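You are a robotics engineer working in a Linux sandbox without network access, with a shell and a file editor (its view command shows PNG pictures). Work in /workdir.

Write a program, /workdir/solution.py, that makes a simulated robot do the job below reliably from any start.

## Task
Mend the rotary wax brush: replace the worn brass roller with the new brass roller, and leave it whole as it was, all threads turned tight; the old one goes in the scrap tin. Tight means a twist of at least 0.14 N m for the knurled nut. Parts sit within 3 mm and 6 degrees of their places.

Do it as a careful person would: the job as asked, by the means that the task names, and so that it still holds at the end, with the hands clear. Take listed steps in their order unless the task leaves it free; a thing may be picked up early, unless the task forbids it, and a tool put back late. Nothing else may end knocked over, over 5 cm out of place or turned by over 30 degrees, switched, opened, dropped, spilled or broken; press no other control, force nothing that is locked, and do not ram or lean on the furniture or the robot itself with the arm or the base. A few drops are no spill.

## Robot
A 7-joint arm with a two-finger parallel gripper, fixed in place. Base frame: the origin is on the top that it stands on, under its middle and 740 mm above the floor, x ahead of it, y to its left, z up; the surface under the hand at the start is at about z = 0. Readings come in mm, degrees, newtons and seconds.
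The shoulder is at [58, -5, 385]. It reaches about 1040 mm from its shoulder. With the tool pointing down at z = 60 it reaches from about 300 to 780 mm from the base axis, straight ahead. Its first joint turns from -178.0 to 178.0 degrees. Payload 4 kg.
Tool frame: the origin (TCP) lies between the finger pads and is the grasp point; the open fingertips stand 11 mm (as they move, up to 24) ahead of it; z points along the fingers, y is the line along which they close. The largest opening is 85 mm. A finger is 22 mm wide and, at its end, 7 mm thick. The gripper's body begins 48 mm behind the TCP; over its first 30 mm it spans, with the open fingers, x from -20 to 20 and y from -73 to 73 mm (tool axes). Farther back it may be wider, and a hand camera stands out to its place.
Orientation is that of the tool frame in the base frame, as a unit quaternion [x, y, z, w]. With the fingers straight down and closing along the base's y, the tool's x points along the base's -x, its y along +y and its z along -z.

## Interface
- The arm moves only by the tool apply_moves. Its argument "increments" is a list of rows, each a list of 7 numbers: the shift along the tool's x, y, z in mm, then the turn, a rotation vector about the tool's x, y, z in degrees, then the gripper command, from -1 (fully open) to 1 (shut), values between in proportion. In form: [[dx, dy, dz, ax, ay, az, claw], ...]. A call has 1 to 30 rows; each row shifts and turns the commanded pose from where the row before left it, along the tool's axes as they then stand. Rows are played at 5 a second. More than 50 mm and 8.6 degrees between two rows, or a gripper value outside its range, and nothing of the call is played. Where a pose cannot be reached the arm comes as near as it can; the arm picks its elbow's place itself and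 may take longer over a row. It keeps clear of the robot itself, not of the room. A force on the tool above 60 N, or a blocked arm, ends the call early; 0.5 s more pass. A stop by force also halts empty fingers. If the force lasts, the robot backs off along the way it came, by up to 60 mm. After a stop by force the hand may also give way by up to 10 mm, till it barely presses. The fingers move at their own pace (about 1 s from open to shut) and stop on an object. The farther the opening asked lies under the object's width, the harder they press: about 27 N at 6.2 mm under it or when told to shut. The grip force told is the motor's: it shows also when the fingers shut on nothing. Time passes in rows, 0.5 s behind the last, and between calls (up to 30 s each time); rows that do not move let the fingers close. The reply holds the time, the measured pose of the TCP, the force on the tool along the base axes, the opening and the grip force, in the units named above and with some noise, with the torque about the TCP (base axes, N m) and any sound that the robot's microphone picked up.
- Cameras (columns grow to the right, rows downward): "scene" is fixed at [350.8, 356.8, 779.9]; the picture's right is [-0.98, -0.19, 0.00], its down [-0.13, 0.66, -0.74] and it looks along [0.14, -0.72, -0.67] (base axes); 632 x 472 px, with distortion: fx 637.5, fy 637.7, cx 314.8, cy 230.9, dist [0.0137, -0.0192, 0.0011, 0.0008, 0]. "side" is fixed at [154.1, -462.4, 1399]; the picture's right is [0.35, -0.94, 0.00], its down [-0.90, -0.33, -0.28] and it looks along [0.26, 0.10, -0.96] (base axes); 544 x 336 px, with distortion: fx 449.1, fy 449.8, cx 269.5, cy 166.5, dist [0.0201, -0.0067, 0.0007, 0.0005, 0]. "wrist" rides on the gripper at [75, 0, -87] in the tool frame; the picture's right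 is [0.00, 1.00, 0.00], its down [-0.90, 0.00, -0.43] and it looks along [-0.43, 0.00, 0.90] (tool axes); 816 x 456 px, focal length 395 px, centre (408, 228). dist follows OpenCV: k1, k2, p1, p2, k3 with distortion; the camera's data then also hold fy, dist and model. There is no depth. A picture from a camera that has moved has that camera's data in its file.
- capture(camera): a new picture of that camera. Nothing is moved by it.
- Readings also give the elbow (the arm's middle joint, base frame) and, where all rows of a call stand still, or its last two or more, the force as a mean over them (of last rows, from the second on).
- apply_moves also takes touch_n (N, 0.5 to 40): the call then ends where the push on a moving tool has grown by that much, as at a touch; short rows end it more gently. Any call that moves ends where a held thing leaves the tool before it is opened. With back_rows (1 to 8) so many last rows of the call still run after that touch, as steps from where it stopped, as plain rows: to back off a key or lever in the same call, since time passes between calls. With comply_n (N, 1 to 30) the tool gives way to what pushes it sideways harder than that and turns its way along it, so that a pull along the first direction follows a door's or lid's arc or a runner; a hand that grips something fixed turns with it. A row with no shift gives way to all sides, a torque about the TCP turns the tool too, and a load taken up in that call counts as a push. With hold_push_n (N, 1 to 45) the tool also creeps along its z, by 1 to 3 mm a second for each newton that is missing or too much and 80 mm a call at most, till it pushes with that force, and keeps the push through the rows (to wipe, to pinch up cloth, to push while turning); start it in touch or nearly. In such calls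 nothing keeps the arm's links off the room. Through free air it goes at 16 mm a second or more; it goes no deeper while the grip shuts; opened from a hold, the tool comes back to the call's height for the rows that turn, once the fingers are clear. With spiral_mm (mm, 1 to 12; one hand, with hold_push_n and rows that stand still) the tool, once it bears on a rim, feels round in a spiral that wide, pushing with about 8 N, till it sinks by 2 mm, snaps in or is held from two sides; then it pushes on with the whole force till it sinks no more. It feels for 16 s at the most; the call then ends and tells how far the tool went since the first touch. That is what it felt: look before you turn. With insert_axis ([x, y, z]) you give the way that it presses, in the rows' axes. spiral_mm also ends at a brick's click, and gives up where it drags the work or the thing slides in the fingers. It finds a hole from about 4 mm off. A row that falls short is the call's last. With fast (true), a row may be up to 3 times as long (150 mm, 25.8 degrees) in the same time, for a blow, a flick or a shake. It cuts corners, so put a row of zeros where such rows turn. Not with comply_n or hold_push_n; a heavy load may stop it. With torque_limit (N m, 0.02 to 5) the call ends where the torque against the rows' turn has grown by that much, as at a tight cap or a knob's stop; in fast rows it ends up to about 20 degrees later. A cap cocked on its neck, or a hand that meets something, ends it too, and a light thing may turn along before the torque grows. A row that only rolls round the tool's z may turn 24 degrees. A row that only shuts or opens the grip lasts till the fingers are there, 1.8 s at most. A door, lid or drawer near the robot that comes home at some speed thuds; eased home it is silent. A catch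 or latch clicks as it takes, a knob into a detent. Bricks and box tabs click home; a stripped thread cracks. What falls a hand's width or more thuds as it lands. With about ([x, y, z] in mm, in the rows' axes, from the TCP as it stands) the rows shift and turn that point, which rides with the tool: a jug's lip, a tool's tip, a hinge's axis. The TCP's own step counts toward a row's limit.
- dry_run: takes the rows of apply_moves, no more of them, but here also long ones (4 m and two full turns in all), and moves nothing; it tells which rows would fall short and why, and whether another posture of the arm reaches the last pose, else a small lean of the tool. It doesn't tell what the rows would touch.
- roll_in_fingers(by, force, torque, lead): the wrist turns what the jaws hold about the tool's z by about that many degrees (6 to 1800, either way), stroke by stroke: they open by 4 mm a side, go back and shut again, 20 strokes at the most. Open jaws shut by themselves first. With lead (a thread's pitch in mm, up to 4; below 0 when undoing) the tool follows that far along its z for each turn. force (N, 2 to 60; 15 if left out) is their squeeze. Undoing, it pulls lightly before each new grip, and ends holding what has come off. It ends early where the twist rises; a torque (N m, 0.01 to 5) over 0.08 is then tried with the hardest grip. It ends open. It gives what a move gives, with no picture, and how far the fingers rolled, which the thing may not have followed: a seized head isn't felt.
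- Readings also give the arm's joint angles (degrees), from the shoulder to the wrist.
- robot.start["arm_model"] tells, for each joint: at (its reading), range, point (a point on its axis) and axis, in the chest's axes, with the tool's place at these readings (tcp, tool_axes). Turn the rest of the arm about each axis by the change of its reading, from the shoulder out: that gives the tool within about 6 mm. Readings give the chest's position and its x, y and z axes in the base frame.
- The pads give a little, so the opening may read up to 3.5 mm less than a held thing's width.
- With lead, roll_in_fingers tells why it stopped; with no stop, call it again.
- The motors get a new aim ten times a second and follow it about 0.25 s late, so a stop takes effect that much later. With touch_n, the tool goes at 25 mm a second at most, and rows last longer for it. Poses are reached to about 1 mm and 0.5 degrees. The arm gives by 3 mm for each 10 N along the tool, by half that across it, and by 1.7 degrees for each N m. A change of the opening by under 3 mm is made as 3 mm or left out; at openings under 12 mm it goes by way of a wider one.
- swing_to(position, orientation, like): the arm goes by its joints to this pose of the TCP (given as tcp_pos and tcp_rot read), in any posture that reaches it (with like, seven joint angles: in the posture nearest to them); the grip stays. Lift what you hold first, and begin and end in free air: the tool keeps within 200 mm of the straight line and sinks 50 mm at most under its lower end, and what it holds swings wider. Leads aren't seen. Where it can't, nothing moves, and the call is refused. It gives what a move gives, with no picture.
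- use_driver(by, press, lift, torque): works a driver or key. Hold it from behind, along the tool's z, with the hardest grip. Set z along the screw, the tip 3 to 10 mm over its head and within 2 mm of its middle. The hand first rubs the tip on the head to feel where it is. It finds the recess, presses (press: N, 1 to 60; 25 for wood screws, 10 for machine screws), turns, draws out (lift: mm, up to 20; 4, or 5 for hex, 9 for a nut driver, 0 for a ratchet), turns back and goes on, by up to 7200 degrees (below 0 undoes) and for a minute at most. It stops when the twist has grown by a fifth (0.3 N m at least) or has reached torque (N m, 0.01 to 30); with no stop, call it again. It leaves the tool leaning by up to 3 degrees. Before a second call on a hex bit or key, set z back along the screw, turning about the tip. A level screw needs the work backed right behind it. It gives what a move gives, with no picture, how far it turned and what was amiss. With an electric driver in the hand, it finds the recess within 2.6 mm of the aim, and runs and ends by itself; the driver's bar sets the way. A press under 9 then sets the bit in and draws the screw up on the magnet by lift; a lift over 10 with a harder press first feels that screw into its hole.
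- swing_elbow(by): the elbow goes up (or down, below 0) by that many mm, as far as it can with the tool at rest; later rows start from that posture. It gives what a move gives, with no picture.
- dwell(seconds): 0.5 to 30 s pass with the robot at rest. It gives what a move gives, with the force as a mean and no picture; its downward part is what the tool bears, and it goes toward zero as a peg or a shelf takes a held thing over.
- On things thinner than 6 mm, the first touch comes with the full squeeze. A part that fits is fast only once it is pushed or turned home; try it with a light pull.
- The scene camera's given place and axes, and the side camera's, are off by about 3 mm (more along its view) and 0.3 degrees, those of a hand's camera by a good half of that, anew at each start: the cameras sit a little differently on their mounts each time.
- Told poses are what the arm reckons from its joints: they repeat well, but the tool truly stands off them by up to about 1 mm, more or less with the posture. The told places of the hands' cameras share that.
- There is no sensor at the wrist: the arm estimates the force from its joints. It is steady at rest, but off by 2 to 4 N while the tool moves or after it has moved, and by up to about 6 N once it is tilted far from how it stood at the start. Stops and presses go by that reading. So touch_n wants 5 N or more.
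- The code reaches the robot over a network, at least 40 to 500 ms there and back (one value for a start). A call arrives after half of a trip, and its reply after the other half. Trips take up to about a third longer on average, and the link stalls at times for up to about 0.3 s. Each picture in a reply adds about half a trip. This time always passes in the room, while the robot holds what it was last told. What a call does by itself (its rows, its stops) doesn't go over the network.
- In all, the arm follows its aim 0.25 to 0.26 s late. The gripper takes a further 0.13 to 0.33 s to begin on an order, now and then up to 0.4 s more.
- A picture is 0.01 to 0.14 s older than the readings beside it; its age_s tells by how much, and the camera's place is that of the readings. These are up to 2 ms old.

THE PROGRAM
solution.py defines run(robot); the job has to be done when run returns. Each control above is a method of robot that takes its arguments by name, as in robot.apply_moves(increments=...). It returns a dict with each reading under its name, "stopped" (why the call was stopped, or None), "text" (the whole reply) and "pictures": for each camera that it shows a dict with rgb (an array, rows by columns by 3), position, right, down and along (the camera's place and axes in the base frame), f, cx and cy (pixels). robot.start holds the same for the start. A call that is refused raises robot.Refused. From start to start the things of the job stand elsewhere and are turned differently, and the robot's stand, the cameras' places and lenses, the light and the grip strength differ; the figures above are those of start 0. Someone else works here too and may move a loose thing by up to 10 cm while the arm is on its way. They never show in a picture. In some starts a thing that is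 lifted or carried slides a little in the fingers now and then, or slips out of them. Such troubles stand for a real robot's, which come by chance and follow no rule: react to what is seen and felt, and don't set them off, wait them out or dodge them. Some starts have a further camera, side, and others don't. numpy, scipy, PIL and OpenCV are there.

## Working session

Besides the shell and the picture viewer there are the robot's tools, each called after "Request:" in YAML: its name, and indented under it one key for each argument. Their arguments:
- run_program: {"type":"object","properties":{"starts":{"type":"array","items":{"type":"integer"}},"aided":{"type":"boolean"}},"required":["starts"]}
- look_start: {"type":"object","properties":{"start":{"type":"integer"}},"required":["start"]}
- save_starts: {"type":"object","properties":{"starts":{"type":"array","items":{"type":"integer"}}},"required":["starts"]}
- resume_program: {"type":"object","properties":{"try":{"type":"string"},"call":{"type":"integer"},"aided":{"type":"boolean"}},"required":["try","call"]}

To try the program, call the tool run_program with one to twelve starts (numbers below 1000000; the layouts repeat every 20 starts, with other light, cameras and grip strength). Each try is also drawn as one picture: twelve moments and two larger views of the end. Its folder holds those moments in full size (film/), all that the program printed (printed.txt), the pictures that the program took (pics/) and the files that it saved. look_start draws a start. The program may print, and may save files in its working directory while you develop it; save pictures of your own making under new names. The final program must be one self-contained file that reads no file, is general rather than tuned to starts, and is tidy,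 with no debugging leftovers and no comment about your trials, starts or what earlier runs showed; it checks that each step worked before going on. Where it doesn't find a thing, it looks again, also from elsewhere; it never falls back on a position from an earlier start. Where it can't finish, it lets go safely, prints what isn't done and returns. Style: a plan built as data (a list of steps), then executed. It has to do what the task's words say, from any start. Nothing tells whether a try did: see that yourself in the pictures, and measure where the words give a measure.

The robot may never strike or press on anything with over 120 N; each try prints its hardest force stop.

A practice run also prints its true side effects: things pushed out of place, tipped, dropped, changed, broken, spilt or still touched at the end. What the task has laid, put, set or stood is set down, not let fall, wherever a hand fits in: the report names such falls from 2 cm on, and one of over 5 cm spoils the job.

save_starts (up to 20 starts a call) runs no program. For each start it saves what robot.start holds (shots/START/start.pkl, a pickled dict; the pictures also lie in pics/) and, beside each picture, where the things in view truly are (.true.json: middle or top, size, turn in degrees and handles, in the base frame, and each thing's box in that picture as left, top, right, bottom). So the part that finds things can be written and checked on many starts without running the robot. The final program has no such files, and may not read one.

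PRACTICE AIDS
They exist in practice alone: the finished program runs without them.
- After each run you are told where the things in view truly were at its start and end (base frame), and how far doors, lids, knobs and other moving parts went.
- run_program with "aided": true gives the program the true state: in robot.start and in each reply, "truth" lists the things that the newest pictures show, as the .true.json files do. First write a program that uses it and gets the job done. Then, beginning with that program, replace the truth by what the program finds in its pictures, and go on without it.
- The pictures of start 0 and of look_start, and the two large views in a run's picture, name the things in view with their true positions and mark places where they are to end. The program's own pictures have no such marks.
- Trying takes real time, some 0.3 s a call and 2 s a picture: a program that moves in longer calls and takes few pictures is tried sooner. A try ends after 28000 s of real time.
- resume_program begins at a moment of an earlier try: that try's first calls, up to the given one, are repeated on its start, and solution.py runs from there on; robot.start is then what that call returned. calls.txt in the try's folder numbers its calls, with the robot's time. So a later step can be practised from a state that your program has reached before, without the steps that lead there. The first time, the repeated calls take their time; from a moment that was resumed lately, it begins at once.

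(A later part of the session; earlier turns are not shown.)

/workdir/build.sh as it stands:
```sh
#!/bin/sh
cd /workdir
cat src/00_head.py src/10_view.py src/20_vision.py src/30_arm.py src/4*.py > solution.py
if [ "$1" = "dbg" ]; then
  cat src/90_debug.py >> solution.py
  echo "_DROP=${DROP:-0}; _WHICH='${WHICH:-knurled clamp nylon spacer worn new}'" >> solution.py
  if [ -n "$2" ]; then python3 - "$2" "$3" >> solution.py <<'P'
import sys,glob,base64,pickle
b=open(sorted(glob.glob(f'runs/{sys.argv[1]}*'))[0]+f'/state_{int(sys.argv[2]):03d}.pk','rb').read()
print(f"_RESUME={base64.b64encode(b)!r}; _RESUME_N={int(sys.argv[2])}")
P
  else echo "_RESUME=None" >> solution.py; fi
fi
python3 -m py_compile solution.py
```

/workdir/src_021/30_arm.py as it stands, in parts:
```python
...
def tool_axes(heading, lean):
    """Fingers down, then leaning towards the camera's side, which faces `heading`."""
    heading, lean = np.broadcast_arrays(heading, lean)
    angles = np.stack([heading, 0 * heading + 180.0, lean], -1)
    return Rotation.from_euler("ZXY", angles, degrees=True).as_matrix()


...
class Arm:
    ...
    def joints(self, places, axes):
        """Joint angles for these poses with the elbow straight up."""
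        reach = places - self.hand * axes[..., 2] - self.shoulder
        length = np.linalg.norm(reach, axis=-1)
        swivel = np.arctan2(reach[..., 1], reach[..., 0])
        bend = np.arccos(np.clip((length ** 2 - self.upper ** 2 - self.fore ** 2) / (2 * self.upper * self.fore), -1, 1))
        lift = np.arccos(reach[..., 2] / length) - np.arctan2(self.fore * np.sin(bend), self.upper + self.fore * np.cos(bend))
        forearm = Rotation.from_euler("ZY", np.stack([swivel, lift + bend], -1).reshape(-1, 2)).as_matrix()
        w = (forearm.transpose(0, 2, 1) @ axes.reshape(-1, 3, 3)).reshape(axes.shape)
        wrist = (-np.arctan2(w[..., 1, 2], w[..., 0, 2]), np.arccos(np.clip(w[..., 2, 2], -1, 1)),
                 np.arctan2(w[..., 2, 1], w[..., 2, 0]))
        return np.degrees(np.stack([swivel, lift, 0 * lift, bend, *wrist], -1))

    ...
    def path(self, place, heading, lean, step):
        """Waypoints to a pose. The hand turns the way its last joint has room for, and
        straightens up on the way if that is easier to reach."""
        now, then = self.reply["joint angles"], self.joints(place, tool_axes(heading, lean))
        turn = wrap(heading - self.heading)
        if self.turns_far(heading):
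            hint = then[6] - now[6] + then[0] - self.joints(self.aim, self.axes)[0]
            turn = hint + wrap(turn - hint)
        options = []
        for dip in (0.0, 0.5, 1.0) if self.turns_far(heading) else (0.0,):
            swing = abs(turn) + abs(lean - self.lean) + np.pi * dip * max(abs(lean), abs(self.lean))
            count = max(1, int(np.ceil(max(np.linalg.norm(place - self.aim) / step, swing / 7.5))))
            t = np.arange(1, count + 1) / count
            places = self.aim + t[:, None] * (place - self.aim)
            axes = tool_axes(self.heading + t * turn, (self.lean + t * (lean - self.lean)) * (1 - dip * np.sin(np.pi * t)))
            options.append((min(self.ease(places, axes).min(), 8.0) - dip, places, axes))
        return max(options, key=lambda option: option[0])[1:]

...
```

```bash
cd /workdir && python3 - <<'P'
p='src/30_arm.py'; s=open(p).read()
old=s[s.index("        bend = np.arccos("):s.index("        forearm = Rotation")]
new='''        upper, fore = self.upper, self.fore
        bend = np.arccos(np.clip((length ** 2 - upper ** 2 - fore ** 2) / (2 * upper * fore), -1, 1))
        lift = np.arccos(reach[..., 2] / length) - np.arctan2(fore * np.sin(bend), upper + fore * np.cos(bend))
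'''
s=s.replace(old,new)
old="            axes = tool_axes(self.heading + t * turn, (self.lean + t * (lean - self.lean)) * (1 - dip * np.sin(np.pi * t)))\n"
assert old in s
s=s.replace(old,"""            leans = (self.lean + t * (lean - self.lean)) * (1 - dip * np.sin(np.pi * t))
            axes = tool_axes(self.heading + t * turn, leans)
""")
open(p,'w').write(s)
P
./build.sh && awk 'length>120{print FNR": "length}' solution.py; sed -n 74,84p solution.py; sed -n 128,138p solution.py; cp -r src src_023; md5sum solution.py
```

```text
def within_box(point, middle, heading, size):
    offset = at(point, 0) - at(middle, 0)
    return abs(offset @ level(heading)) < size[0] / 2 and abs(offset @ level(heading + 90)) < size[1] / 2
# ---------------------------------------------------------------- pictures

class View:
    """One picture with its camera. `cast` is the camera's tint; with none given, the
    picture's light surfaces count as grey."""

        return self.sample(centre + spokes[:, None, :] * np.asarray(radii)[..., None])

    def at_height(self, point, z):
        """Where the line of sight through a point has the height z."""
        return self.eye + (point - self.eye) * (z - self.eye[2]) / (point[2] - self.eye[2])


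def greenness(rgb):
    """1 where a colour is the board's green, 0 where it is not."""
    r, g, b = np.moveaxis(np.log(rgb + 6.0), -1, 0)
    return np.clip((g - r - 0.09) / 0.08, 0, 1) * np.clip((g - b + 0.03) / 0.05, 0, 1)
baea2b03514abe8eb2e296ec3174e64c  solution.py
```

```bash
cd /workdir && sed -i '1i\\n' src/10_view.py && head -5 src/10_view.py | cat -A | head -5; ./build.sh && sed -n 75,83p solution.py; rm -rf src_023; cp -r src src_023; md5sum solution.py
```

```text
$
$
# ---------------------------------------------------------------- pictures$
$
class View:$

def within_box(point, middle, heading, size):
    offset = at(point, 0) - at(middle, 0)
    return abs(offset @ level(heading)) < size[0] / 2 and abs(offset @ level(heading + 90)) < size[1] / 2


# ---------------------------------------------------------------- pictures

class View:
feb031ae6706f3940ecfcd43a3cb656e  solution.py
```

Request:
run_program:
  starts: [100,101,102,103,104,105,106,107,108,109,110,111]
  aided: false

```text
start 100: the program ran to its end; ended at 836 s after 301 calls; force stops 0; side effects: none; picture: runs/023_start100/film.png
truly, at the start (base frame, mm): new brass roller middle [312.0, -143.0, 27.0], turned -77.0 degrees; brush spacer middle [375.0, -290.0, 123.0], turned 135.0 degrees; nylon roller middle [375.0, -290.0, 151.0], turned 135.0 degrees; clamp collar middle [375.0, -290.0, 178.0], turned 135.0 degrees; knurled nut middle [375.0, -290.0, 191.0], turned 135.0 degrees; worn brass roller middle [375.0, -290.0, 95.0], turned 135.0 degrees; scrap tin top [516.0, -417.0, 9.0], turned 135.0 degrees
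truly, at the end (base frame, mm): new brass roller middle [375.0, -290.0, 95.0], turned 77.0 degrees; brush spacer middle [375.0, -290.0, 123.0], turned 90.0 degrees; nylon roller middle [375.0, -290.0, 151.0], turned 18.0 degrees; clamp collar middle [375.0, -290.0, 178.0], turned 98.0 degrees; knurled nut middle [375.0, -290.0, 191.0], turned 153.0 degrees; worn brass roller middle [514.0, -416.0, 31.0], turned 93.0 degrees; scrap tin top [516.0, -417.0, 9.0], turned 135.0 degrees; brush handle middle [375.0, -290.0, 102.0], turned 136.0 degrees; brush work board middle [375.0, -290.0, 27.0], turned 135.0 degrees; scrap tin middle [516.0, -417.0, 23.0], turned 135.0 degrees; wax brush leaflet middle [220.0, -583.0, 133.0], turned 122.0 degrees
While trying to take the nylon roller off: the nylon roller is not in the fingers.
The brush is mended, its nut holds a twist of 0.3 N m and the worn roller is in the tin.

start 101: the program ran to its end; ended at 778 s after 269 calls; force stops 0; side effects: none; picture: runs/023_start101/film.png
truly, at the start (base frame, mm): new brass roller middle [177.0, -220.0, 27.0], turned 126.0 degrees; nylon roller middle [160.0, -470.0, 151.0], turned 90.0 degrees; clamp collar middle [160.0, -470.0, 178.0], turned 90.0 degrees; knurled nut middle [160.0, -470.0, 191.0], turned 90.0 degrees; worn brass roller middle [160.0, -470.0, 95.0], turned 90.0 degrees; scrap tin top [170.0, -660.0, 9.0], turned 90.0 degrees; brush handle middle [160.0, -470.0, 102.0], turned 90.0 degrees; wax brush leaflet middle [-134.0, -400.0, 133.0], turned 103.0 degrees
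truly, at the end (base frame, mm): new brass roller middle [160.0, -470.0, 95.0], turned 151.0 degrees; nylon roller middle [160.0, -470.0, 151.0], turned 91.0 degrees; clamp collar middle [161.0, -470.0, 178.0], turned 80.0 degrees; knurled nut middle [160.0, -470.0, 191.0], turned -89.0 degrees; worn brass roller middle [168.0, -660.0, 31.0], turned 61.0 degrees; scrap tin top [170.0, -660.0, 9.0], turned 90.0 degrees; brush handle middle [160.0, -470.0, 102.0], turned 91.0 degrees; brush work board middle [160.0, -470.0, 27.0], turned 90.0 degrees; scrap tin middle [170.0, -660.0, 23.0], turned 90.0 degrees; wax brush leaflet middle [-134.0, -400.0, 133.0], turned 103.0 degrees
The brush is mended, its nut holds a twist of 0.3 N m and the worn roller is in the tin.

start 102: the program ran to its end; ended at 873 s after 292 calls; force stops 0; side effects: none; picture: runs/023_start102/film.png
truly, at the start (base frame, mm): new brass roller middle [234.0, -160.0, 27.0], turned 169.0 degrees; brush spacer middle [375.0, -290.0, 123.0], turned 135.0 degrees; nylon roller middle [375.0, -290.0, 151.0], turned 135.0 degrees; clamp collar middle [375.0, -290.0, 178.0], turned 135.0 degrees; knurled nut middle [375.0, -290.0, 191.0], turned 135.0 degrees; worn brass roller middle [375.0, -290.0, 95.0], turned 135.0 degrees; scrap tin top [516.0, -417.0, 9.0], turned 135.0 degrees
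truly, at the end (base frame, mm): new brass roller middle [375.0, -290.0, 95.0], turned 17.0 degrees; brush spacer middle [375.0, -290.0, 123.0], turned 87.0 degrees; nylon roller middle [375.0, -290.0, 151.0], turned 17.0 degrees; clamp collar middle [375.0, -290.0, 178.0], turned 87.0 degrees; knurled nut middle [375.0, -290.0, 191.0], turned 107.0 degrees; worn brass roller middle [516.0, -420.0, 31.0], turned 96.0 degrees; scrap tin top [516.0, -417.0, 9.0], turned 135.0 degrees; brush handle middle [375.0, -290.0, 102.0], turned 136.0 degrees; brush work board middle [375.0, -290.0, 27.0], turned 135.0 degrees; wax brush leaflet middle [228.0, -521.0, 133.0], turned 129.0 degrees; scrap tin middle [516.0, -417.0, 23.0], turned 135.0 degrees
The brush is mended, its nut holds a twist of 0.3 N m and the worn roller is in the tin.

start 103: the program ran to its end; ended at 784 s after 269 calls; force stops 0; side effects: none; picture: runs/023_start103/film.png
truly, at the start (base frame, mm): new brass roller middle [431.0, -180.0, 27.0], turned 24.0 degrees; brush spacer middle [410.0, -325.0, 123.0], turned 135.0 degrees; nylon roller middle [410.0, -325.0, 151.0], turned 135.0 degrees; clamp collar middle [410.0, -325.0, 178.0], turned 135.0 degrees; knurled nut middle [410.0, -325.0, 191.0], turned 135.0 degrees; worn brass roller middle [410.0, -325.0, 95.0], turned 135.0 degrees; scrap tin top [552.0, -452.0, 9.0], turned 135.0 degrees; brush handle middle [410.0, -325.0, 102.0], turned 135.0 degrees; wax brush leaflet middle [234.0, -590.0, 133.0], turned 128.0 degrees; brush work board middle [410.0, -325.0, 27.0], turned 135.0 degrees
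truly, at the end (base frame, mm): new brass roller middle [410.0, -325.0, 95.0], turned 20.0 degrees; brush spacer middle [410.0, -325.0, 123.0], turned 136.0 degrees; nylon roller middle [410.0, -325.0, 151.0], turned 137.0 degrees; clamp collar middle [410.0, -325.0, 178.0], turned 137.0 degrees; knurled nut middle [410.0, -325.0, 191.0], turned 149.0 degrees; worn brass roller middle [550.0, -450.0, 31.0], turned 126.0 degrees; scrap tin top [552.0, -452.0, 9.0], turned 135.0 degrees; brush handle middle [410.0, -325.0, 102.0], turned 137.0 degrees; brush work board middle [410.0, -325.0, 27.0], turned 135.0 degrees; scrap tin middle [552.0, -452.0, 23.0], turned 135.0 degrees; wax brush leaflet middle [234.0, -590.0, 133.0], turned 128.0 degrees
The brush is mended, its nut holds a twist of 0.3 N m and the worn roller is in the tin.

start 104: the program ran to its end; ended at 832 s after 289 calls; force stops 0; side effects: none; picture: runs/023_start104/film.png
truly, at the start (base frame, mm): new brass roller middle [352.0, -242.0, 27.0], turned -9.0 degrees; brush spacer middle [481.0, -254.0, 123.0], turned 135.0 degrees; nylon roller middle [481.0, -254.0, 151.0], turned 135.0 degrees; clamp collar middle [481.0, -254.0, 178.0], turned 135.0 degrees; knurled nut middle [481.0, -254.0, 191.0], turned 135.0 degrees; worn brass roller middle [481.0, -254.0, 95.0], turned 135.0 degrees; scrap tin top [622.0, -382.0, 9.0], turned 135.0 degrees
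truly, at the end (base frame, mm): new brass roller middle [481.0, -254.0, 95.0], turned 138.0 degrees; brush spacer middle [482.0, -254.0, 123.0], turned 9.0 degrees; nylon roller middle [481.0, -254.0, 151.0], turned 138.0 degrees; clamp collar middle [482.0, -254.0, 178.0], turned 117.0 degrees; knurled nut middle [481.0, -254.0, 191.0], turned -44.0 degrees; worn brass roller middle [621.0, -381.0, 31.0], turned 116.0 degrees; scrap tin top [622.0, -382.0, 9.0], turned 135.0 degrees; brush handle middle [481.0, -254.0, 102.0], turned 136.0 degrees; brush work board middle [481.0, -254.0, 27.0], turned 135.0 degrees; scrap tin middle [622.0, -382.0, 23.0], turned 135.0 degrees; wax brush leaflet middle [295.0, -501.0, 133.0], turned 151.0 degrees
The brush is mended, its nut holds a twist of 0.3 N m and the worn roller is in the tin.

start 105: the program ran to its end; ended at 827 s after 301 calls; force stops 0; side effects: none; picture: runs/023_start105/film.png
truly, at the start (base frame, mm): new brass roller middle [356.0, -26.0, 27.0], turned 80.0 degrees; brush spacer middle [481.0, -255.0, 123.0], turned 135.0 degrees; nylon roller middle [481.0, -255.0, 151.0], turned 135.0 degrees; clamp collar middle [481.0, -255.0, 178.0], turned 135.0 degrees; knurled nut middle [481.0, -255.0, 191.0], turned 135.0 degrees; worn brass roller middle [481.0, -255.0, 95.0], turned 135.0 degrees; scrap tin top [622.0, -382.0, 9.0], turned 135.0 degrees; brush handle middle [481.0, -255.0, 102.0], turned 135.0 degrees; brush work board middle [481.0, -255.0, 27.0], turned 135.0 degrees; wax brush leaflet middle [276.0, -498.0, 133.0], turned 126.0 degrees
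truly, at the end (base frame, mm): new brass roller middle [481.0, -255.0, 95.0], turned -103.0 degrees; brush spacer middle [481.0, -254.0, 123.0], turned 139.0 degrees; nylon roller middle [481.0, -255.0, 151.0], turned 18.0 degrees; clamp collar middle [481.0, -254.0, 178.0], turned 89.0 degrees; knurled nut middle [481.0, -255.0, 191.0], turned 48.0 degrees; worn brass roller middle [622.0, -382.0, 31.0], turned 116.0 degrees; scrap tin top [622.0, -382.0, 9.0], turned 135.0 degrees; brush handle middle [481.0, -255.0, 102.0], turned 137.0 degrees; brush work board middle [481.0, -255.0, 27.0], turned 135.0 degrees; scrap tin middle [622.0, -382.0, 23.0], turned 135.0 degrees; wax brush leaflet middle [276.0, -498.0, 133.0], turned 126.0 degrees
The brush is mended, its nut holds a twist of 0.3 N m and the worn roller is in the tin.

start 106: the program ran to its end; ended at 853 s after 334 calls; force stops 0; side effects: none; picture: runs/023_start106/film.png
truly, at the start (base frame, mm): new brass roller middle [310.0, -141.0, 27.0], turned 145.0 degrees; brush spacer middle [375.0, -290.0, 123.0], turned 135.0 degrees; nylon roller middle [375.0, -290.0, 151.0], turned 135.0 degrees; clamp collar middle [375.0, -290.0, 178.0], turned 135.0 degrees; knurled nut middle [375.0, -290.0, 191.0], turned 135.0 degrees; worn brass roller middle [375.0, -290.0, 95.0], turned 135.0 degrees; scrap tin top [516.0, -417.0, 9.0], turned 135.0 degrees; wax brush leaflet middle [258.0, -579.0, 133.0], turned 144.0 degrees
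truly, at the end (base frame, mm): new brass roller middle [375.0, -290.0, 95.0], turned -45.0 degrees; brush spacer middle [375.0, -289.0, 123.0], turned 91.0 degrees; nylon roller middle [375.0, -290.0, 151.0], turned 17.0 degrees; clamp collar middle [375.0, -289.0, 178.0], turned 97.0 degrees; knurled nut middle [375.0, -290.0, 191.0], turned 156.0 degrees; worn brass roller middle [518.0, -417.0, 31.0], turned 96.0 degrees; scrap tin top [516.0, -417.0, 9.0], turned 135.0 degrees; brush handle middle [375.0, -290.0, 102.0], turned 136.0 degrees; brush work board middle [375.0, -290.0, 27.0], turned 135.0 degrees; scrap tin middle [516.0, -417.0, 23.0], turned 135.0 degrees; wax brush leaflet middle [258.0, -579.0, 133.0], turned 144.0 degrees
While trying to fit the spacer: the spacer is not in the fingers.
The brush is mended, its nut holds a twist of 0.3 N m and the worn roller is in the tin.

start 107: the program ran to its end; ended at 844 s after 267 calls; force stops 0; side effects: none; picture: runs/023_start107/film.png
truly, at the start (base frame, mm): new brass roller middle [325.0, 694.0, 27.0], turned 41.0 degrees; brush spacer middle [310.0, 430.0, 123.0], turned 90.0 degrees; nylon roller middle [310.0, 430.0, 151.0], turned 90.0 degrees; clamp collar middle [310.0, 430.0, 178.0], turned 90.0 degrees; knurled nut middle [310.0, 430.0, 191.0], turned 90.0 degrees; worn brass roller middle [310.0, 430.0, 95.0], turned 90.0 degrees; scrap tin top [320.0, 240.0, 9.0], turned 90.0 degrees; wax brush leaflet middle [-7.0, 452.0, 133.0], turned 96.0 degrees
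truly, at the end (base frame, mm): new brass roller middle [310.0, 430.0, 95.0], turned 30.0 degrees; nylon roller middle [310.0, 429.0, 151.0], turned 91.0 degrees; clamp collar middle [310.0, 429.0, 178.0], turned 130.0 degrees; knurled nut middle [310.0, 430.0, 191.0], turned 38.0 degrees; worn brass roller middle [319.0, 238.0, 31.0], turned 70.0 degrees; scrap tin top [320.0, 240.0, 9.0], turned 90.0 degrees; brush handle middle [310.0, 430.0, 102.0], turned 90.0 degrees; brush work board middle [310.0, 430.0, 27.0], turned 90.0 degrees; scrap tin middle [320.0, 240.0, 23.0], turned 90.0 degrees; wax brush leaflet middle [-7.0, 452.0, 133.0], turned 96.0 degrees
The brush is mended, its nut holds a twist of 0.3 N m and the worn roller is in the tin.

start 108: the program ran to its end; ended at 753 s after 264 calls; force stops 0; side effects: none; picture: runs/023_start108/film.png
truly, at the start (base frame, mm): new brass roller middle [396.0, 268.0, 27.0], turned -95.0 degrees; brush spacer middle [520.0, 260.0, 123.0], turned 180.0 degrees; nylon roller middle [520.0, 260.0, 151.0], turned -180.0 degrees; clamp collar middle [520.0, 260.0, 178.0], turned -180.0 degrees; knurled nut middle [520.0, 260.0, 191.0], turned 180.0 degrees; worn brass roller middle [520.0, 260.0, 95.0], turned 180.0 degrees; scrap tin top [710.0, 270.0, 9.0], turned -180.0 degrees
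truly, at the end (base frame, mm): new brass roller middle [520.0, 260.0, 95.0], turned -60.0 degrees; brush spacer middle [520.0, 260.0, 123.0], turned -177.0 degrees; nylon roller middle [520.0, 260.0, 151.0], turned -118.0 degrees; clamp collar middle [520.0, 260.0, 178.0], turned -164.0 degrees; knurled nut middle [520.0, 260.0, 191.0], turned -5.0 degrees; worn brass roller middle [709.0, 267.0, 31.0], turned 160.0 degrees; scrap tin top [710.0, 270.0, 9.0], turned -180.0 degrees; brush handle middle [520.0, 260.0, 102.0], turned -178.0 degrees; brush work board middle [520.0, 260.0, 27.0], turned 180.0 degrees; scrap tin middle [710.0, 270.0, 23.0], turned -180.0 degrees; wax brush leaflet middle [635.0, -26.0, 133.0], turned 172.0 degrees
The brush is mended, its nut holds a twist of 0.3 N m and the worn roller is in the tin.

start 109: the program ran to its end; ended at 880 s after 351 calls; force stops 0; side effects: none; picture: runs/023_start109/film.png
truly, at the start (base frame, mm): new brass roller middle [435.0, -111.0, 27.0], turned -66.0 degrees; nylon roller middle [516.0, -219.0, 151.0], turned 135.0 degrees; clamp collar middle [516.0, -219.0, 178.0], turned 135.0 degrees; knurled nut middle [516.0, -219.0, 191.0], turned 135.0 degrees; worn brass roller middle [516.0, -219.0, 95.0], turned 135.0 degrees; scrap tin top [658.0, -346.0, 9.0], turned 135.0 degrees; brush handle middle [516.0, -219.0, 102.0], turned 135.0 degrees; brush work board middle [516.0, -219.0, 27.0], turned 135.0 degrees
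truly, at the end (base frame, mm): new brass roller middle [516.0, -219.0, 95.0], turned -44.0 degrees; brush spacer middle [516.0, -219.0, 123.0], turned 8.0 degrees; nylon roller middle [516.0, -219.0, 151.0], turned 135.0 degrees; clamp collar middle [516.0, -218.0, 178.0], turned 139.0 degrees; knurled nut middle [516.0, -219.0, 191.0], turned -46.0 degrees; worn brass roller middle [658.0, -343.0, 31.0], turned 116.0 degrees; scrap tin top [658.0, -346.0, 9.0], turned 135.0 degrees; brush handle middle [516.0, -219.0, 102.0], turned 136.0 degrees; brush work board middle [516.0, -219.0, 27.0], turned 135.0 degrees; scrap tin middle [658.0, -346.0, 23.0], turned 135.0 degrees; wax brush leaflet middle [260.0, -397.0, 133.0], turned 124.0 degrees
While trying to fit the new roller: the new brass roller has slid in the fingers.
While trying to fit the spacer: the spacer has slid in the fingers.
While trying to fit the collar: the clamp collar has slid in the fingers.
The brush is mended, its nut holds a twist of 0.3 N m and the worn roller is in the tin.

start 110: the program ran to its end; ended at 801 s after 291 calls; force stops 0; side effects: none; picture: runs/023_start110/film.png
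truly, at the start (base frame, mm): new brass roller middle [337.0, -256.0, 27.0], turned -10.0 degrees; nylon roller middle [446.0, -290.0, 151.0], turned 135.0 degrees; clamp collar middle [446.0, -290.0, 178.0], turned 135.0 degrees; knurled nut middle [446.0, -290.0, 191.0], turned 135.0 degrees; worn brass roller middle [446.0, -290.0, 95.0], turned 135.0 degrees; scrap tin top [587.0, -417.0, 9.0], turned 135.0 degrees; brush handle middle [446.0, -290.0, 102.0], turned 135.0 degrees; brush work board middle [446.0, -290.0, 27.0], turned 135.0 degrees
truly, at the end (base frame, mm): new brass roller middle [446.0, -290.0, 95.0], turned 138.0 degrees; nylon roller middle [446.0, -290.0, 151.0], turned -43.0 degrees; clamp collar middle [446.0, -289.0, 178.0], turned 97.0 degrees; knurled nut middle [445.0, -290.0, 191.0], turned -47.0 degrees; worn brass roller middle [585.0, -417.0, 31.0], turned 116.0 degrees; scrap tin top [587.0, -417.0, 9.0], turned 135.0 degrees; brush handle middle [445.0, -290.0, 102.0], turned 136.0 degrees; brush work board middle [446.0, -290.0, 27.0], turned 135.0 degrees; scrap tin middle [587.0, -417.0, 23.0], turned 135.0 degrees; wax brush leaflet middle [277.0, -576.0, 133.0], turned 155.0 degrees
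The brush is mended, its nut holds a twist of 0.3 N m and the worn roller is in the tin.

start 111: the program ran to its end; ended at 897 s after 333 calls; force stops 0; side effects: none; picture: runs/023_start111/film.png
truly, at the start (base frame, mm): new brass roller middle [320.0, -112.0, 27.0], turned -53.0 degrees; nylon roller middle [481.0, -184.0, 151.0], turned 135.0 degrees; clamp collar middle [481.0, -184.0, 178.0], turned 135.0 degrees; knurled nut middle [481.0, -184.0, 191.0], turned 135.0 degrees; worn brass roller middle [481.0, -184.0, 95.0], turned 135.0 degrees; scrap tin top [622.0, -311.0, 9.0], turned 135.0 degrees; brush handle middle [481.0, -184.0, 102.0], turned 135.0 degrees; brush work board middle [481.0, -184.0, 27.0], turned 135.0 degrees; scrap tin middle [622.0, -311.0, 23.0], turned 135.0 degrees; wax brush leaflet middle [277.0, -413.0, 133.0], turned 136.0 degrees
truly, at the end (base frame, mm): new brass roller middle [481.0, -183.0, 95.0], turned -44.0 degrees; nylon roller middle [481.0, -183.0, 151.0], turned -164.0 degrees; clamp collar middle [481.0, -183.0, 178.0], turned -156.0 degrees; knurled nut middle [481.0, -184.0, 191.0], turned -49.0 degrees; worn brass roller middle [621.0, -311.0, 31.0], turned 96.0 degrees; scrap tin top [622.0, -311.0, 9.0], turned 135.0 degrees; brush handle middle [481.0, -184.0, 102.0], turned 136.0 degrees; brush work board middle [481.0, -184.0, 27.0], turned 135.0 degrees; scrap tin middle [622.0, -311.0, 23.0], turned 135.0 degrees; wax brush leaflet middle [277.0, -413.0, 133.0], turned 136.0 degrees
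While trying to take the collar off: the arm stopped on its way: out of reach.
While trying to take the collar off: the clamp collar is not in the fingers.
The brush is mended, its nut holds a twist of 0.3 N m and the worn roller is in the tin.
```

```bash
cd /workdir && md5sum solution.py runs/023_start100/solution.py; ls runs/023_start100 runs/023_start100/film; for d in runs/023_*; do echo "$d: $(grep roll_in $d/calls.txt | tail -1 | cut -c1-260)"; done; tail -8 runs/023_start100/calls.txt | cut -c1-250
```

```text
feb031ae6706f3940ecfcd43a3cb656e  solution.py
feb031ae6706f3940ecfcd43a3cb656e  runs/023_start100/solution.py
runs/023_start100:
calls.txt
film
film.png
pics
printed.txt
solution.py

runs/023_start100/film:
00_0s.png
01_28s.png
02_39s.png
03_248s.png
04_291s.png
05_326s.png
06_387s.png
07_431s.png
08_504s.png
09_592s.png
10_696s.png
11_836s.png
runs/023_start100: 296 830.6 s roll_in_fingers
runs/023_start101: 265 773.6 s roll_in_fingers
runs/023_start102: 285 865.2 s roll_in_fingers
runs/023_start103: 265 779.4 s roll_in_fingers
runs/023_start104: 285 828.0 s roll_in_fingers
runs/023_start105: 297 822.3 s roll_in_fingers
runs/023_start106: 330 849.0 s roll_in_fingers
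runs/023_start107: 263 838.7 s roll_in_fingers
runs/023_start108: 257 746.9 s roll_in_fingers
runs/023_start109: 347 875.9 s roll_in_fingers
runs/023_start110: 287 797.2 s roll_in_fingers
runs/023_start111: 329 891.9 s roll_in_fingers
294 761.6 s apply_moves
295 762.4 s apply_moves
296 830.6 s roll_in_fingers
297 831.4 s apply_moves
298 831.6 s capture
299 832.5 s apply_moves
300 833.4 s apply_moves
301 835.6 s apply_moves
```

View /workdir/runs/023_start111/film.png

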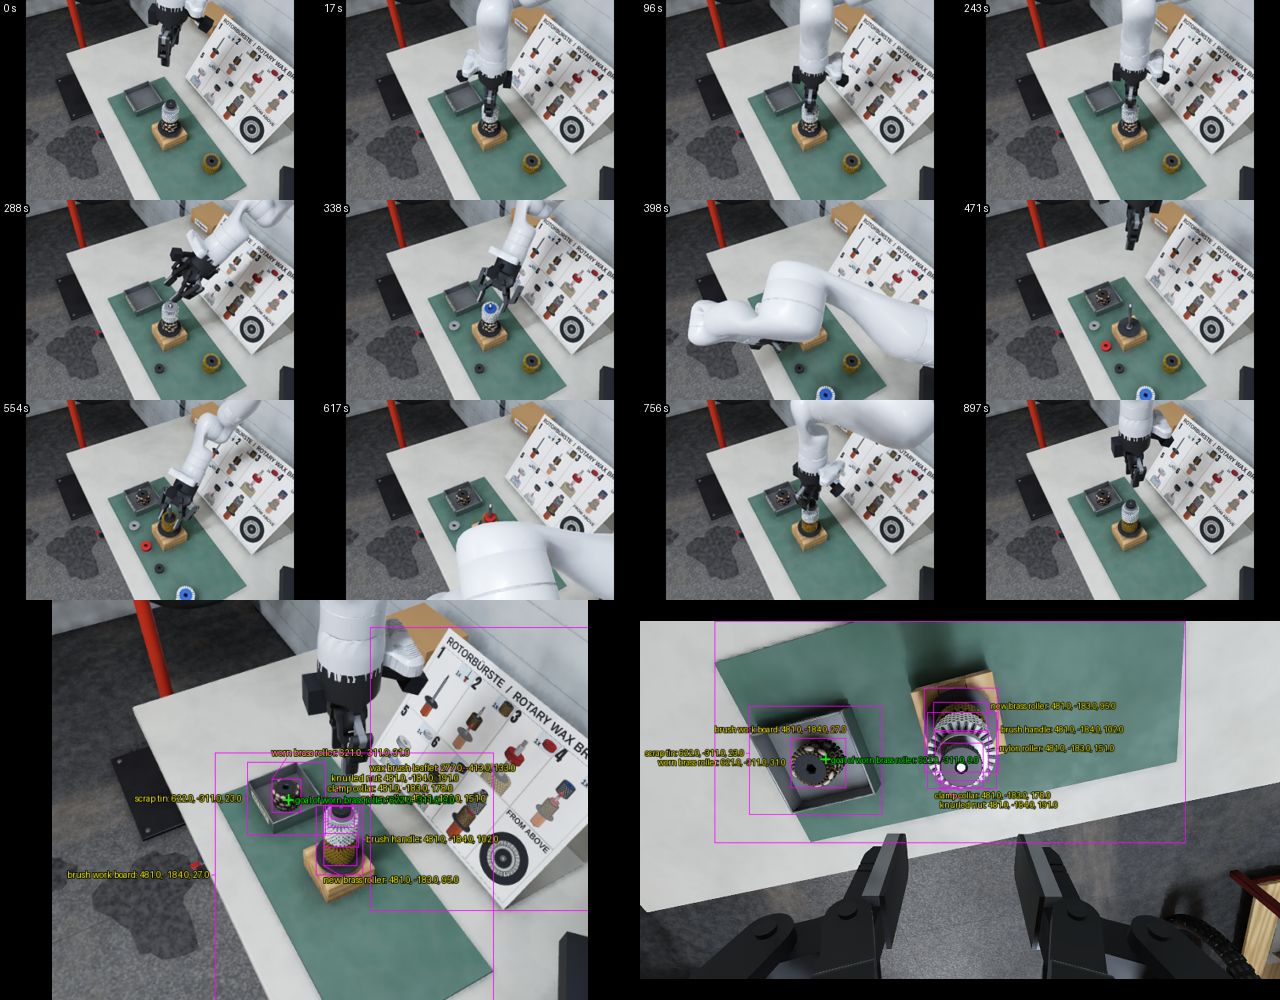

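```bash
cd /workdir && python3 - <<'P'
import glob,cv2,numpy as np
ims=[]
for d in sorted(glob.glob('runs/023_*')):
    f=sorted(glob.glob(d+'/pics/*wrist.png'))[-1]
    a=cv2.resize(cv2.imread(sorted(glob.glob(d+'/film/*.png'))[-1]),(440,330))
    cv2.putText(a,d[-3:],(5,22),0,.8,(0,255,255),2); ims.append(a)
cv2.imwrite('/tmp/ends.png',np.vstack([np.hstack(ims[i:i+4]) for i in (0,4,8)]))
P
```

```text
(no output)
```

View /tmp/ends.png

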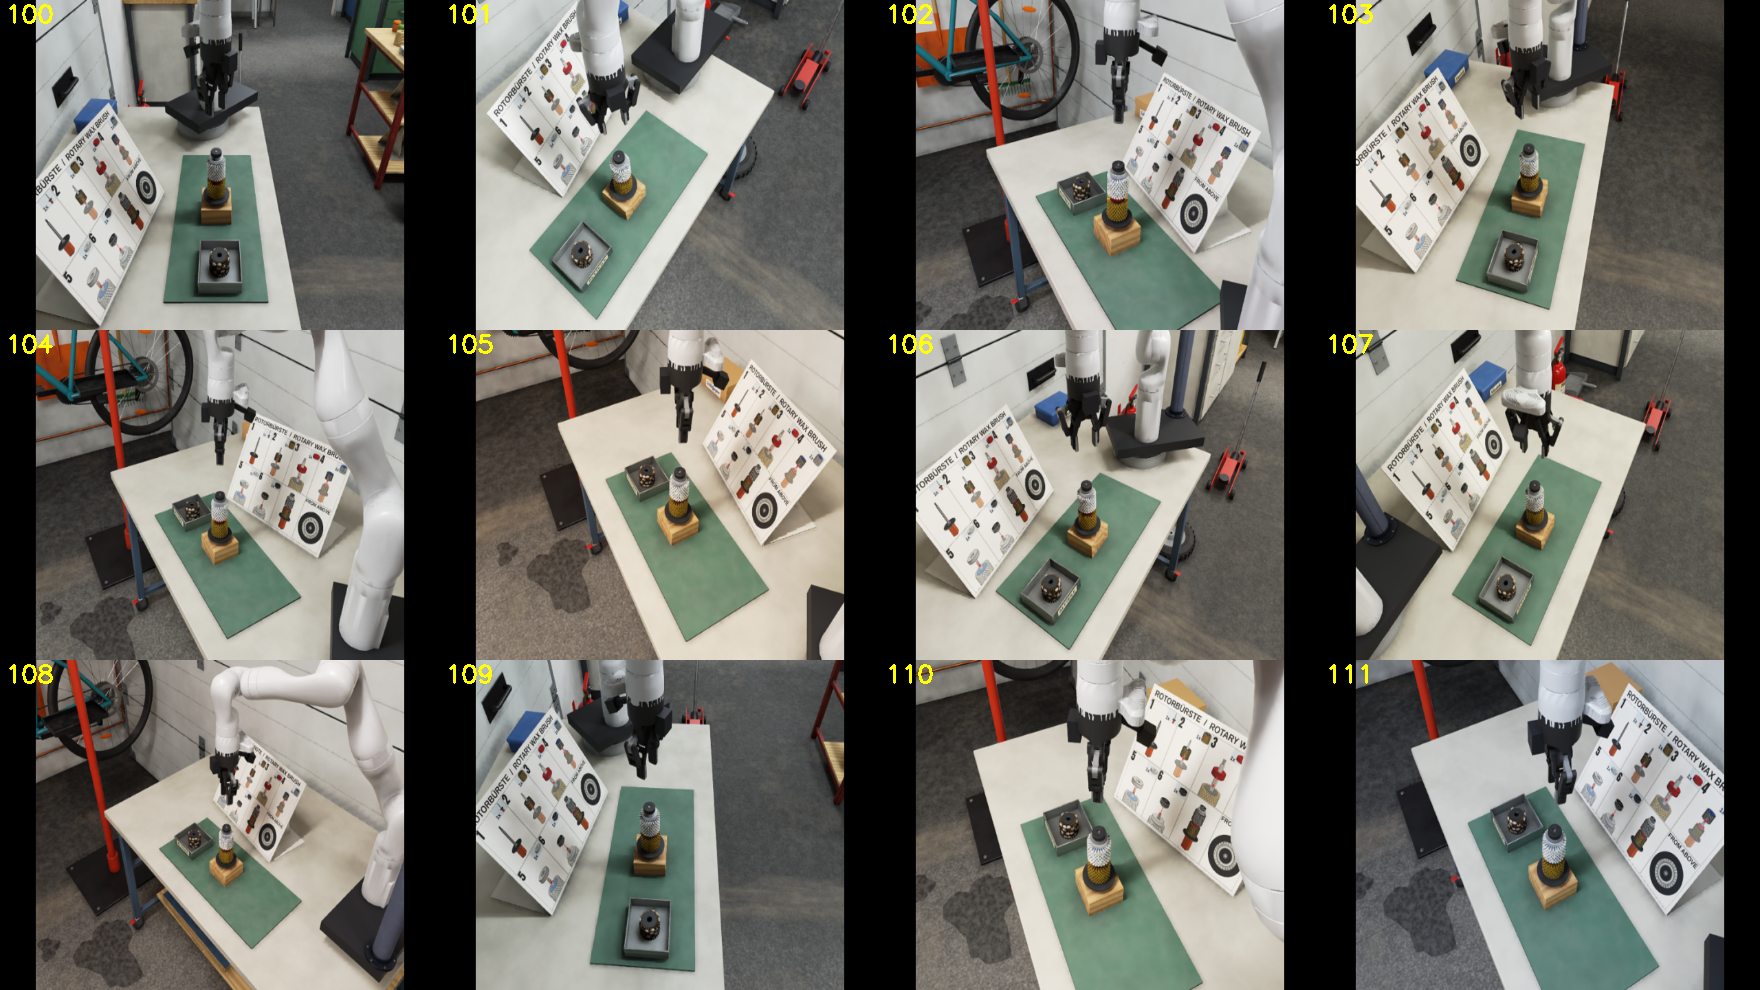

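Request:
run_program:
  starts: [112,113,114,115,116,117,118,119]
  aided: false

```text
start 112: the program ran to its end; ended at 877 s after 309 calls; force stops 0; side effects: none; picture: runs/024_start112/film.png
truly, at the start (base frame, mm): new brass roller middle [112.0, -240.0, 27.0], turned 109.0 degrees; brush spacer middle [10.0, -420.0, 123.0], turned 90.0 degrees; nylon roller middle [10.0, -420.0, 151.0], turned 90.0 degrees; clamp collar middle [10.0, -420.0, 178.0], turned 90.0 degrees; knurled nut middle [10.0, -420.0, 191.0], turned 90.0 degrees; worn brass roller middle [10.0, -420.0, 95.0], turned 90.0 degrees; scrap tin top [20.0, -610.0, 9.0], turned 90.0 degrees; wax brush leaflet middle [-276.0, -331.0, 133.0], turned 82.0 degrees
truly, at the end (base frame, mm): new brass roller middle [10.0, -420.0, 95.0], turned -88.0 degrees; brush spacer middle [10.0, -420.0, 123.0], turned -37.0 degrees; nylon roller middle [10.0, -420.0, 151.0], turned -148.0 degrees; clamp collar middle [10.0, -420.0, 178.0], turned -58.0 degrees; knurled nut middle [10.0, -420.0, 191.0], turned 94.0 degrees; worn brass roller middle [20.0, -612.0, 31.0], turned 89.0 degrees; scrap tin top [20.0, -610.0, 9.0], turned 90.0 degrees; brush handle middle [10.0, -420.0, 102.0], turned 92.0 degrees; brush work board middle [10.0, -420.0, 27.0], turned 90.0 degrees; scrap tin middle [20.0, -610.0, 23.0], turned 90.0 degrees; wax brush leaflet middle [-276.0, -331.0, 133.0], turned 82.0 degrees
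The brush is mended, its nut holds a twist of 0.3 N m and the worn roller is in the tin.

start 113: the program ran to its end; ended at 875 s after 328 calls; force stops 0; side effects: none; picture: runs/024_start113/film.png
truly, at the start (base frame, mm): new brass roller middle [377.0, -225.0, 27.0], turned 20.0 degrees; brush spacer middle [481.0, -254.0, 123.0], turned 135.0 degrees; nylon roller middle [481.0, -254.0, 151.0], turned 135.0 degrees; clamp collar middle [481.0, -254.0, 178.0], turned 135.0 degrees; knurled nut middle [481.0, -254.0, 191.0], turned 135.0 degrees; worn brass roller middle [481.0, -254.0, 95.0], turned 135.0 degrees; scrap tin top [622.0, -382.0, 9.0], turned 135.0 degrees
truly, at the end (base frame, mm): new brass roller middle [481.0, -254.0, 95.0], turned -163.0 degrees; nylon roller middle [481.0, -254.0, 151.0], turned 136.0 degrees; clamp collar middle [481.0, -254.0, 178.0], turned 117.0 degrees; knurled nut middle [481.0, -254.0, 191.0], turned -45.0 degrees; worn brass roller middle [622.0, -381.0, 31.0], turned 116.0 degrees; scrap tin top [622.0, -382.0, 9.0], turned 135.0 degrees; brush handle middle [481.0, -254.0, 102.0], turned 136.0 degrees; brush work board middle [481.0, -254.0, 27.0], turned 135.0 degrees; wax brush leaflet middle [251.0, -388.0, 133.0], turned 135.0 degrees; scrap tin middle [622.0, -382.0, 23.0], turned 135.0 degrees
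The brush is mended, its nut holds a twist of 0.3 N m and the worn roller is in the tin.

start 114: the program ran to its end; ended at 796 s after 265 calls; force stops 0; side effects: none; picture: runs/024_start114/film.png
truly, at the start (base frame, mm): new brass roller middle [308.0, 378.0, 27.0], turned -78.0 degrees; brush spacer middle [470.0, 310.0, 123.0], turned 180.0 degrees; nylon roller middle [470.0, 310.0, 151.0], turned -180.0 degrees; clamp collar middle [470.0, 310.0, 178.0], turned -180.0 degrees; knurled nut middle [470.0, 310.0, 191.0], turned 180.0 degrees; worn brass roller middle [470.0, 310.0, 95.0], turned 180.0 degrees; scrap tin top [660.0, 320.0, 9.0], turned -180.0 degrees
truly, at the end (base frame, mm): new brass roller middle [470.0, 310.0, 95.0], turned -116.0 degrees; nylon roller middle [470.0, 310.0, 151.0], turned 122.0 degrees; clamp collar middle [470.0, 310.0, 178.0], turned -177.0 degrees; knurled nut middle [470.0, 310.0, 191.0], turned -2.0 degrees; worn brass roller middle [662.0, 318.0, 31.0], turned 151.0 degrees; scrap tin top [660.0, 320.0, 9.0], turned -180.0 degrees; brush handle middle [470.0, 310.0, 102.0], turned -179.0 degrees; brush work board middle [470.0, 310.0, 27.0], turned 180.0 degrees; wax brush leaflet middle [377.0, 47.0, 133.0], turned 178.0 degrees; scrap tin middle [660.0, 320.0, 23.0], turned -180.0 degrees
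The brush is mended, its nut holds a twist of 0.3 N m and the worn roller is in the tin.

start 115: the program ran to its end; ended at 698 s after 157 calls; force stops 0; side effects: rb nut on the floor; picture: runs/024_start115/film.png
truly, at the start (base frame, mm): new brass roller middle [323.0, -81.0, 27.0], turned 110.0 degrees; brush spacer middle [375.0, -290.0, 123.0], turned 135.0 degrees; nylon roller middle [375.0, -290.0, 151.0], turned 135.0 degrees; clamp collar middle [375.0, -290.0, 178.0], turned 135.0 degrees; knurled nut middle [375.0, -290.0, 191.0], turned 135.0 degrees; worn brass roller middle [375.0, -290.0, 95.0], turned 135.0 degrees; scrap tin top [516.0, -417.0, 9.0], turned 135.0 degrees; wax brush leaflet middle [159.0, -549.0, 133.0], turned 151.0 degrees
truly, at the end (base frame, mm): new brass roller middle [323.0, -81.0, 27.0], turned 110.0 degrees; nylon roller middle [375.0, -290.0, 151.0], turned 136.0 degrees; clamp collar middle [375.0, -290.0, 178.0], turned 137.0 degrees; knurled nut middle [1346.0, -341.0, -725.0], turned 172.0 degrees; worn brass roller middle [375.0, -290.0, 95.0], turned 136.0 degrees; scrap tin top [516.0, -417.0, 9.0], turned 135.0 degrees; brush handle middle [375.0, -290.0, 102.0], turned 136.0 degrees; brush work board middle [375.0, -290.0, 27.0], turned 135.0 degrees; scrap tin middle [516.0, -417.0, 23.0], turned 135.0 degrees
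While trying to unscrew the nut and set it aside: the knurled nut is not in the fingers.
While trying to unscrew the nut and set it aside: the knurled nut is nowhere to be seen.
While trying to unscrew the nut and set it aside: the knurled nut is nowhere to be seen.
While trying to unscrew the nut and set it aside: the knurled nut is nowhere to be seen.
While trying to unscrew the nut and set it aside: the knurled nut is nowhere to be seen.
While trying to unscrew the nut and set it aside: the knurled nut is nowhere to be seen.
Not done: unscrew the nut and set it aside; take the collar off; take the nylon roller off; take the spacer off; put the worn roller in the tin; fit the new roller; fit the spacer; fit the nylon roller; fit the collar; screw the nut on tight; take the hand away.

start 116: the program ran to its end; ended at 929 s after 288 calls; force stops 0; side effects: none; picture: runs/024_start116/film.png
truly, at the start (base frame, mm): new brass roller middle [380.0, -75.0, 27.0], turned -169.0 degrees; brush spacer middle [410.0, -254.0, 123.0], turned 135.0 degrees; nylon roller middle [410.0, -254.0, 151.0], turned 135.0 degrees; clamp collar middle [410.0, -254.0, 178.0], turned 135.0 degrees; knurled nut middle [410.0, -254.0, 191.0], turned 135.0 degrees; worn brass roller middle [410.0, -254.0, 95.0], turned 135.0 degrees; scrap tin top [552.0, -382.0, 9.0], turned 135.0 degrees; brush handle middle [410.0, -254.0, 102.0], turned 135.0 degrees; brush work board middle [410.0, -254.0, 27.0], turned 135.0 degrees; scrap tin middle [552.0, -382.0, 23.0], turned 135.0 degrees
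truly, at the end (base frame, mm): new brass roller middle [410.0, -255.0, 95.0], turned 17.0 degrees; brush spacer middle [410.0, -254.0, 123.0], turned 111.0 degrees; nylon roller middle [410.0, -254.0, 151.0], turned 17.0 degrees; clamp collar middle [410.0, -254.0, 178.0], turned 128.0 degrees; knurled nut middle [410.0, -254.0, 191.0], turned 154.0 degrees; worn brass roller middle [552.0, -382.0, 31.0], turned 96.0 degrees; scrap tin top [552.0, -382.0, 9.0], turned 135.0 degrees; brush handle middle [410.0, -254.0, 102.0], turned 137.0 degrees; brush work board middle [410.0, -254.0, 27.0], turned 135.0 degrees; scrap tin middle [552.0, -382.0, 23.0], turned 135.0 degrees; wax brush leaflet middle [112.0, -389.0, 133.0], turned 153.0 degrees
The brush is mended, its nut holds a twist of 0.3 N m and the worn roller is in the tin.

start 117: the program ran to its end; ended at 898 s after 302 calls; force stops 0; side effects: none; picture: runs/024_start117/film.png
truly, at the start (base frame, mm): new brass roller middle [34.0, -264.0, 27.0], turned -85.0 degrees; nylon roller middle [60.0, -520.0, 151.0], turned 90.0 degrees; clamp collar middle [60.0, -520.0, 178.0], turned 90.0 degrees; knurled nut middle [60.0, -520.0, 191.0], turned 90.0 degrees; worn brass roller middle [60.0, -520.0, 95.0], turned 90.0 degrees; scrap tin top [70.0, -710.0, 9.0], turned 90.0 degrees; wax brush leaflet middle [-230.0, -462.0, 133.0], turned 77.0 degrees
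truly, at the end (base frame, mm): new brass roller middle [60.0, -520.0, 95.0], turned 91.0 degrees; nylon roller middle [60.0, -520.0, 151.0], turned 91.0 degrees; clamp collar middle [60.0, -520.0, 178.0], turned 94.0 degrees; knurled nut middle [60.0, -520.0, 191.0], turned -133.0 degrees; worn brass roller middle [71.0, -711.0, 31.0], turned 81.0 degrees; scrap tin top [70.0, -710.0, 9.0], turned 90.0 degrees; brush handle middle [60.0, -520.0, 102.0], turned 91.0 degrees; brush work board middle [60.0, -520.0, 27.0], turned 90.0 degrees; scrap tin middle [70.0, -710.0, 23.0], turned 90.0 degrees; wax brush leaflet middle [-230.0, -462.0, 133.0], turned 77.0 degrees
While trying to put the worn roller in the tin: the worn brass roller is not in the fingers.
The brush is mended, its nut holds a twist of 0.3 N m and the worn roller is in the tin.

start 118: the program ran to its end; ended at 825 s after 283 calls; force stops 0; side effects: none; picture: runs/024_start118/film.png
truly, at the start (base frame, mm): new brass roller middle [409.0, -112.0, 27.0], turned -32.0 degrees; nylon roller middle [481.0, -254.0, 151.0], turned 135.0 degrees; clamp collar middle [481.0, -254.0, 178.0], turned 135.0 degrees; knurled nut middle [481.0, -254.0, 191.0], turned 135.0 degrees; worn brass roller middle [481.0, -254.0, 95.0], turned 135.0 degrees; scrap tin top [622.0, -382.0, 9.0], turned 135.0 degrees; wax brush leaflet middle [214.0, -374.0, 133.0], turned 137.0 degrees
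truly, at the end (base frame, mm): new brass roller middle [481.0, -254.0, 95.0], turned -45.0 degrees; nylon roller middle [481.0, -255.0, 151.0], turned -164.0 degrees; clamp collar middle [481.0, -255.0, 178.0], turned 132.0 degrees; knurled nut middle [481.0, -254.0, 191.0], turned 154.0 degrees; worn brass roller middle [623.0, -380.0, 31.0], turned 116.0 degrees; scrap tin top [622.0, -382.0, 9.0], turned 135.0 degrees; brush handle middle [481.0, -254.0, 102.0], turned 136.0 degrees; brush work board middle [481.0, -254.0, 27.0], turned 135.0 degrees; scrap tin middle [622.0, -382.0, 23.0], turned 135.0 degrees; wax brush leaflet middle [214.0, -374.0, 133.0], turned 137.0 degrees
The brush is mended, its nut holds a twist of 0.3 N m and the worn roller is in the tin.

start 119: the program ran to its end; ended at 797 s after 286 calls; force stops 0; side effects: none; picture: runs/024_start119/film.png
truly, at the start (base frame, mm): new brass roller middle [231.0, -187.0, 27.0], turned -12.0 degrees; nylon roller middle [375.0, -219.0, 151.0], turned 135.0 degrees; clamp collar middle [375.0, -219.0, 178.0], turned 135.0 degrees; knurled nut middle [375.0, -219.0, 191.0], turned 135.0 degrees; worn brass roller middle [375.0, -219.0, 95.0], turned 135.0 degrees; scrap tin top [516.0, -346.0, 9.0], turned 135.0 degrees; brush handle middle [375.0, -219.0, 102.0], turned 135.0 degrees; brush work board middle [375.0, -219.0, 27.0], turned 135.0 degrees
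truly, at the end (base frame, mm): new brass roller middle [375.0, -219.0, 95.0], turned -163.0 degrees; nylon roller middle [375.0, -219.0, 151.0], turned -42.0 degrees; clamp collar middle [375.0, -219.0, 178.0], turned 96.0 degrees; knurled nut middle [375.0, -219.0, 191.0], turned 106.0 degrees; worn brass roller middle [518.0, -348.0, 31.0], turned 76.0 degrees; scrap tin top [516.0, -346.0, 9.0], turned 135.0 degrees; brush handle middle [375.0, -219.0, 102.0], turned 136.0 degrees; brush work board middle [375.0, -219.0, 27.0], turned 135.0 degrees; scrap tin middle [516.0, -346.0, 23.0], turned 135.0 degrees; wax brush leaflet middle [184.0, -483.0, 133.0], turned 145.0 degrees
The brush is mended, its nut holds a twist of 0.3 N m and the worn roller is in the tin.
```

```bash
cd /workdir && sed -n 24,50p runs/024_start115/calls.txt; ls runs/024_start115/pics | head -30; python3 - <<'P'
import glob,cv2,numpy as np
ims=[]
for d in sorted(glob.glob('runs/024_*')):
    a=cv2.resize(cv2.imread(sorted(glob.glob(d+'/film/*.png'))[-1]),(440,330))
    cv2.putText(a,d[-3:],(5,22),0,.8,(0,255,255),2); ims.append(a)
cv2.imwrite('/tmp/ends.png',np.vstack([np.hstack(ims[i:i+4]) for i in (0,4)]))
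P
md5sum solution.py runs/024_start115/solution.py
```

```text
24 41.6 s capture
25 43.1 s apply_moves
26 44.3 s apply_moves
27 107.2 s roll_in_fingers
28 108.6 s apply_moves
29 109.2 s capture
30 110.6 s apply_moves
31 111.9 s apply_moves
32 184.4 s roll_in_fingers
33 185.8 s apply_moves
34 186.2 s capture
35 187.8 s apply_moves
36 258.3 s roll_in_fingers
37 260.3 s apply_moves
38 261.5 s apply_moves
39 262.1 s capture
40 264.5 s apply_moves
41 265.9 s swing_elbow
42 267.8 s apply_moves
43 269.8 s apply_moves
44 274.6 s apply_moves
45 279.3 s apply_moves
46 281.1 s apply_moves
47 282.6 s apply_moves
48 288.0 s swing_to
49 289.3 s apply_moves
50 289.8 s capture
000_scene.json
000_scene.png
000_side.json
000_side.png
000_wrist.json
000_wrist.png
005_wrist.json
005_wrist.png
010_wrist.json
010_wrist.png
013_wrist.json
013_wrist.png
015_wrist.json
015_wrist.png
023_wrist.json
023_wrist.png
027_wrist.json
027_wrist.png
031_wrist.json
031_wrist.png
037_wrist.json
037_wrist.png
043_wrist.json
043_wrist.png
049_wrist.json
049_wrist.png
062_wrist.json
062_wrist.png
065_wrist.json
065_wrist.png
feb031ae6706f3940ecfcd43a3cb656e  solution.py
feb031ae6706f3940ecfcd43a3cb656e  runs/024_start115/solution.py
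```

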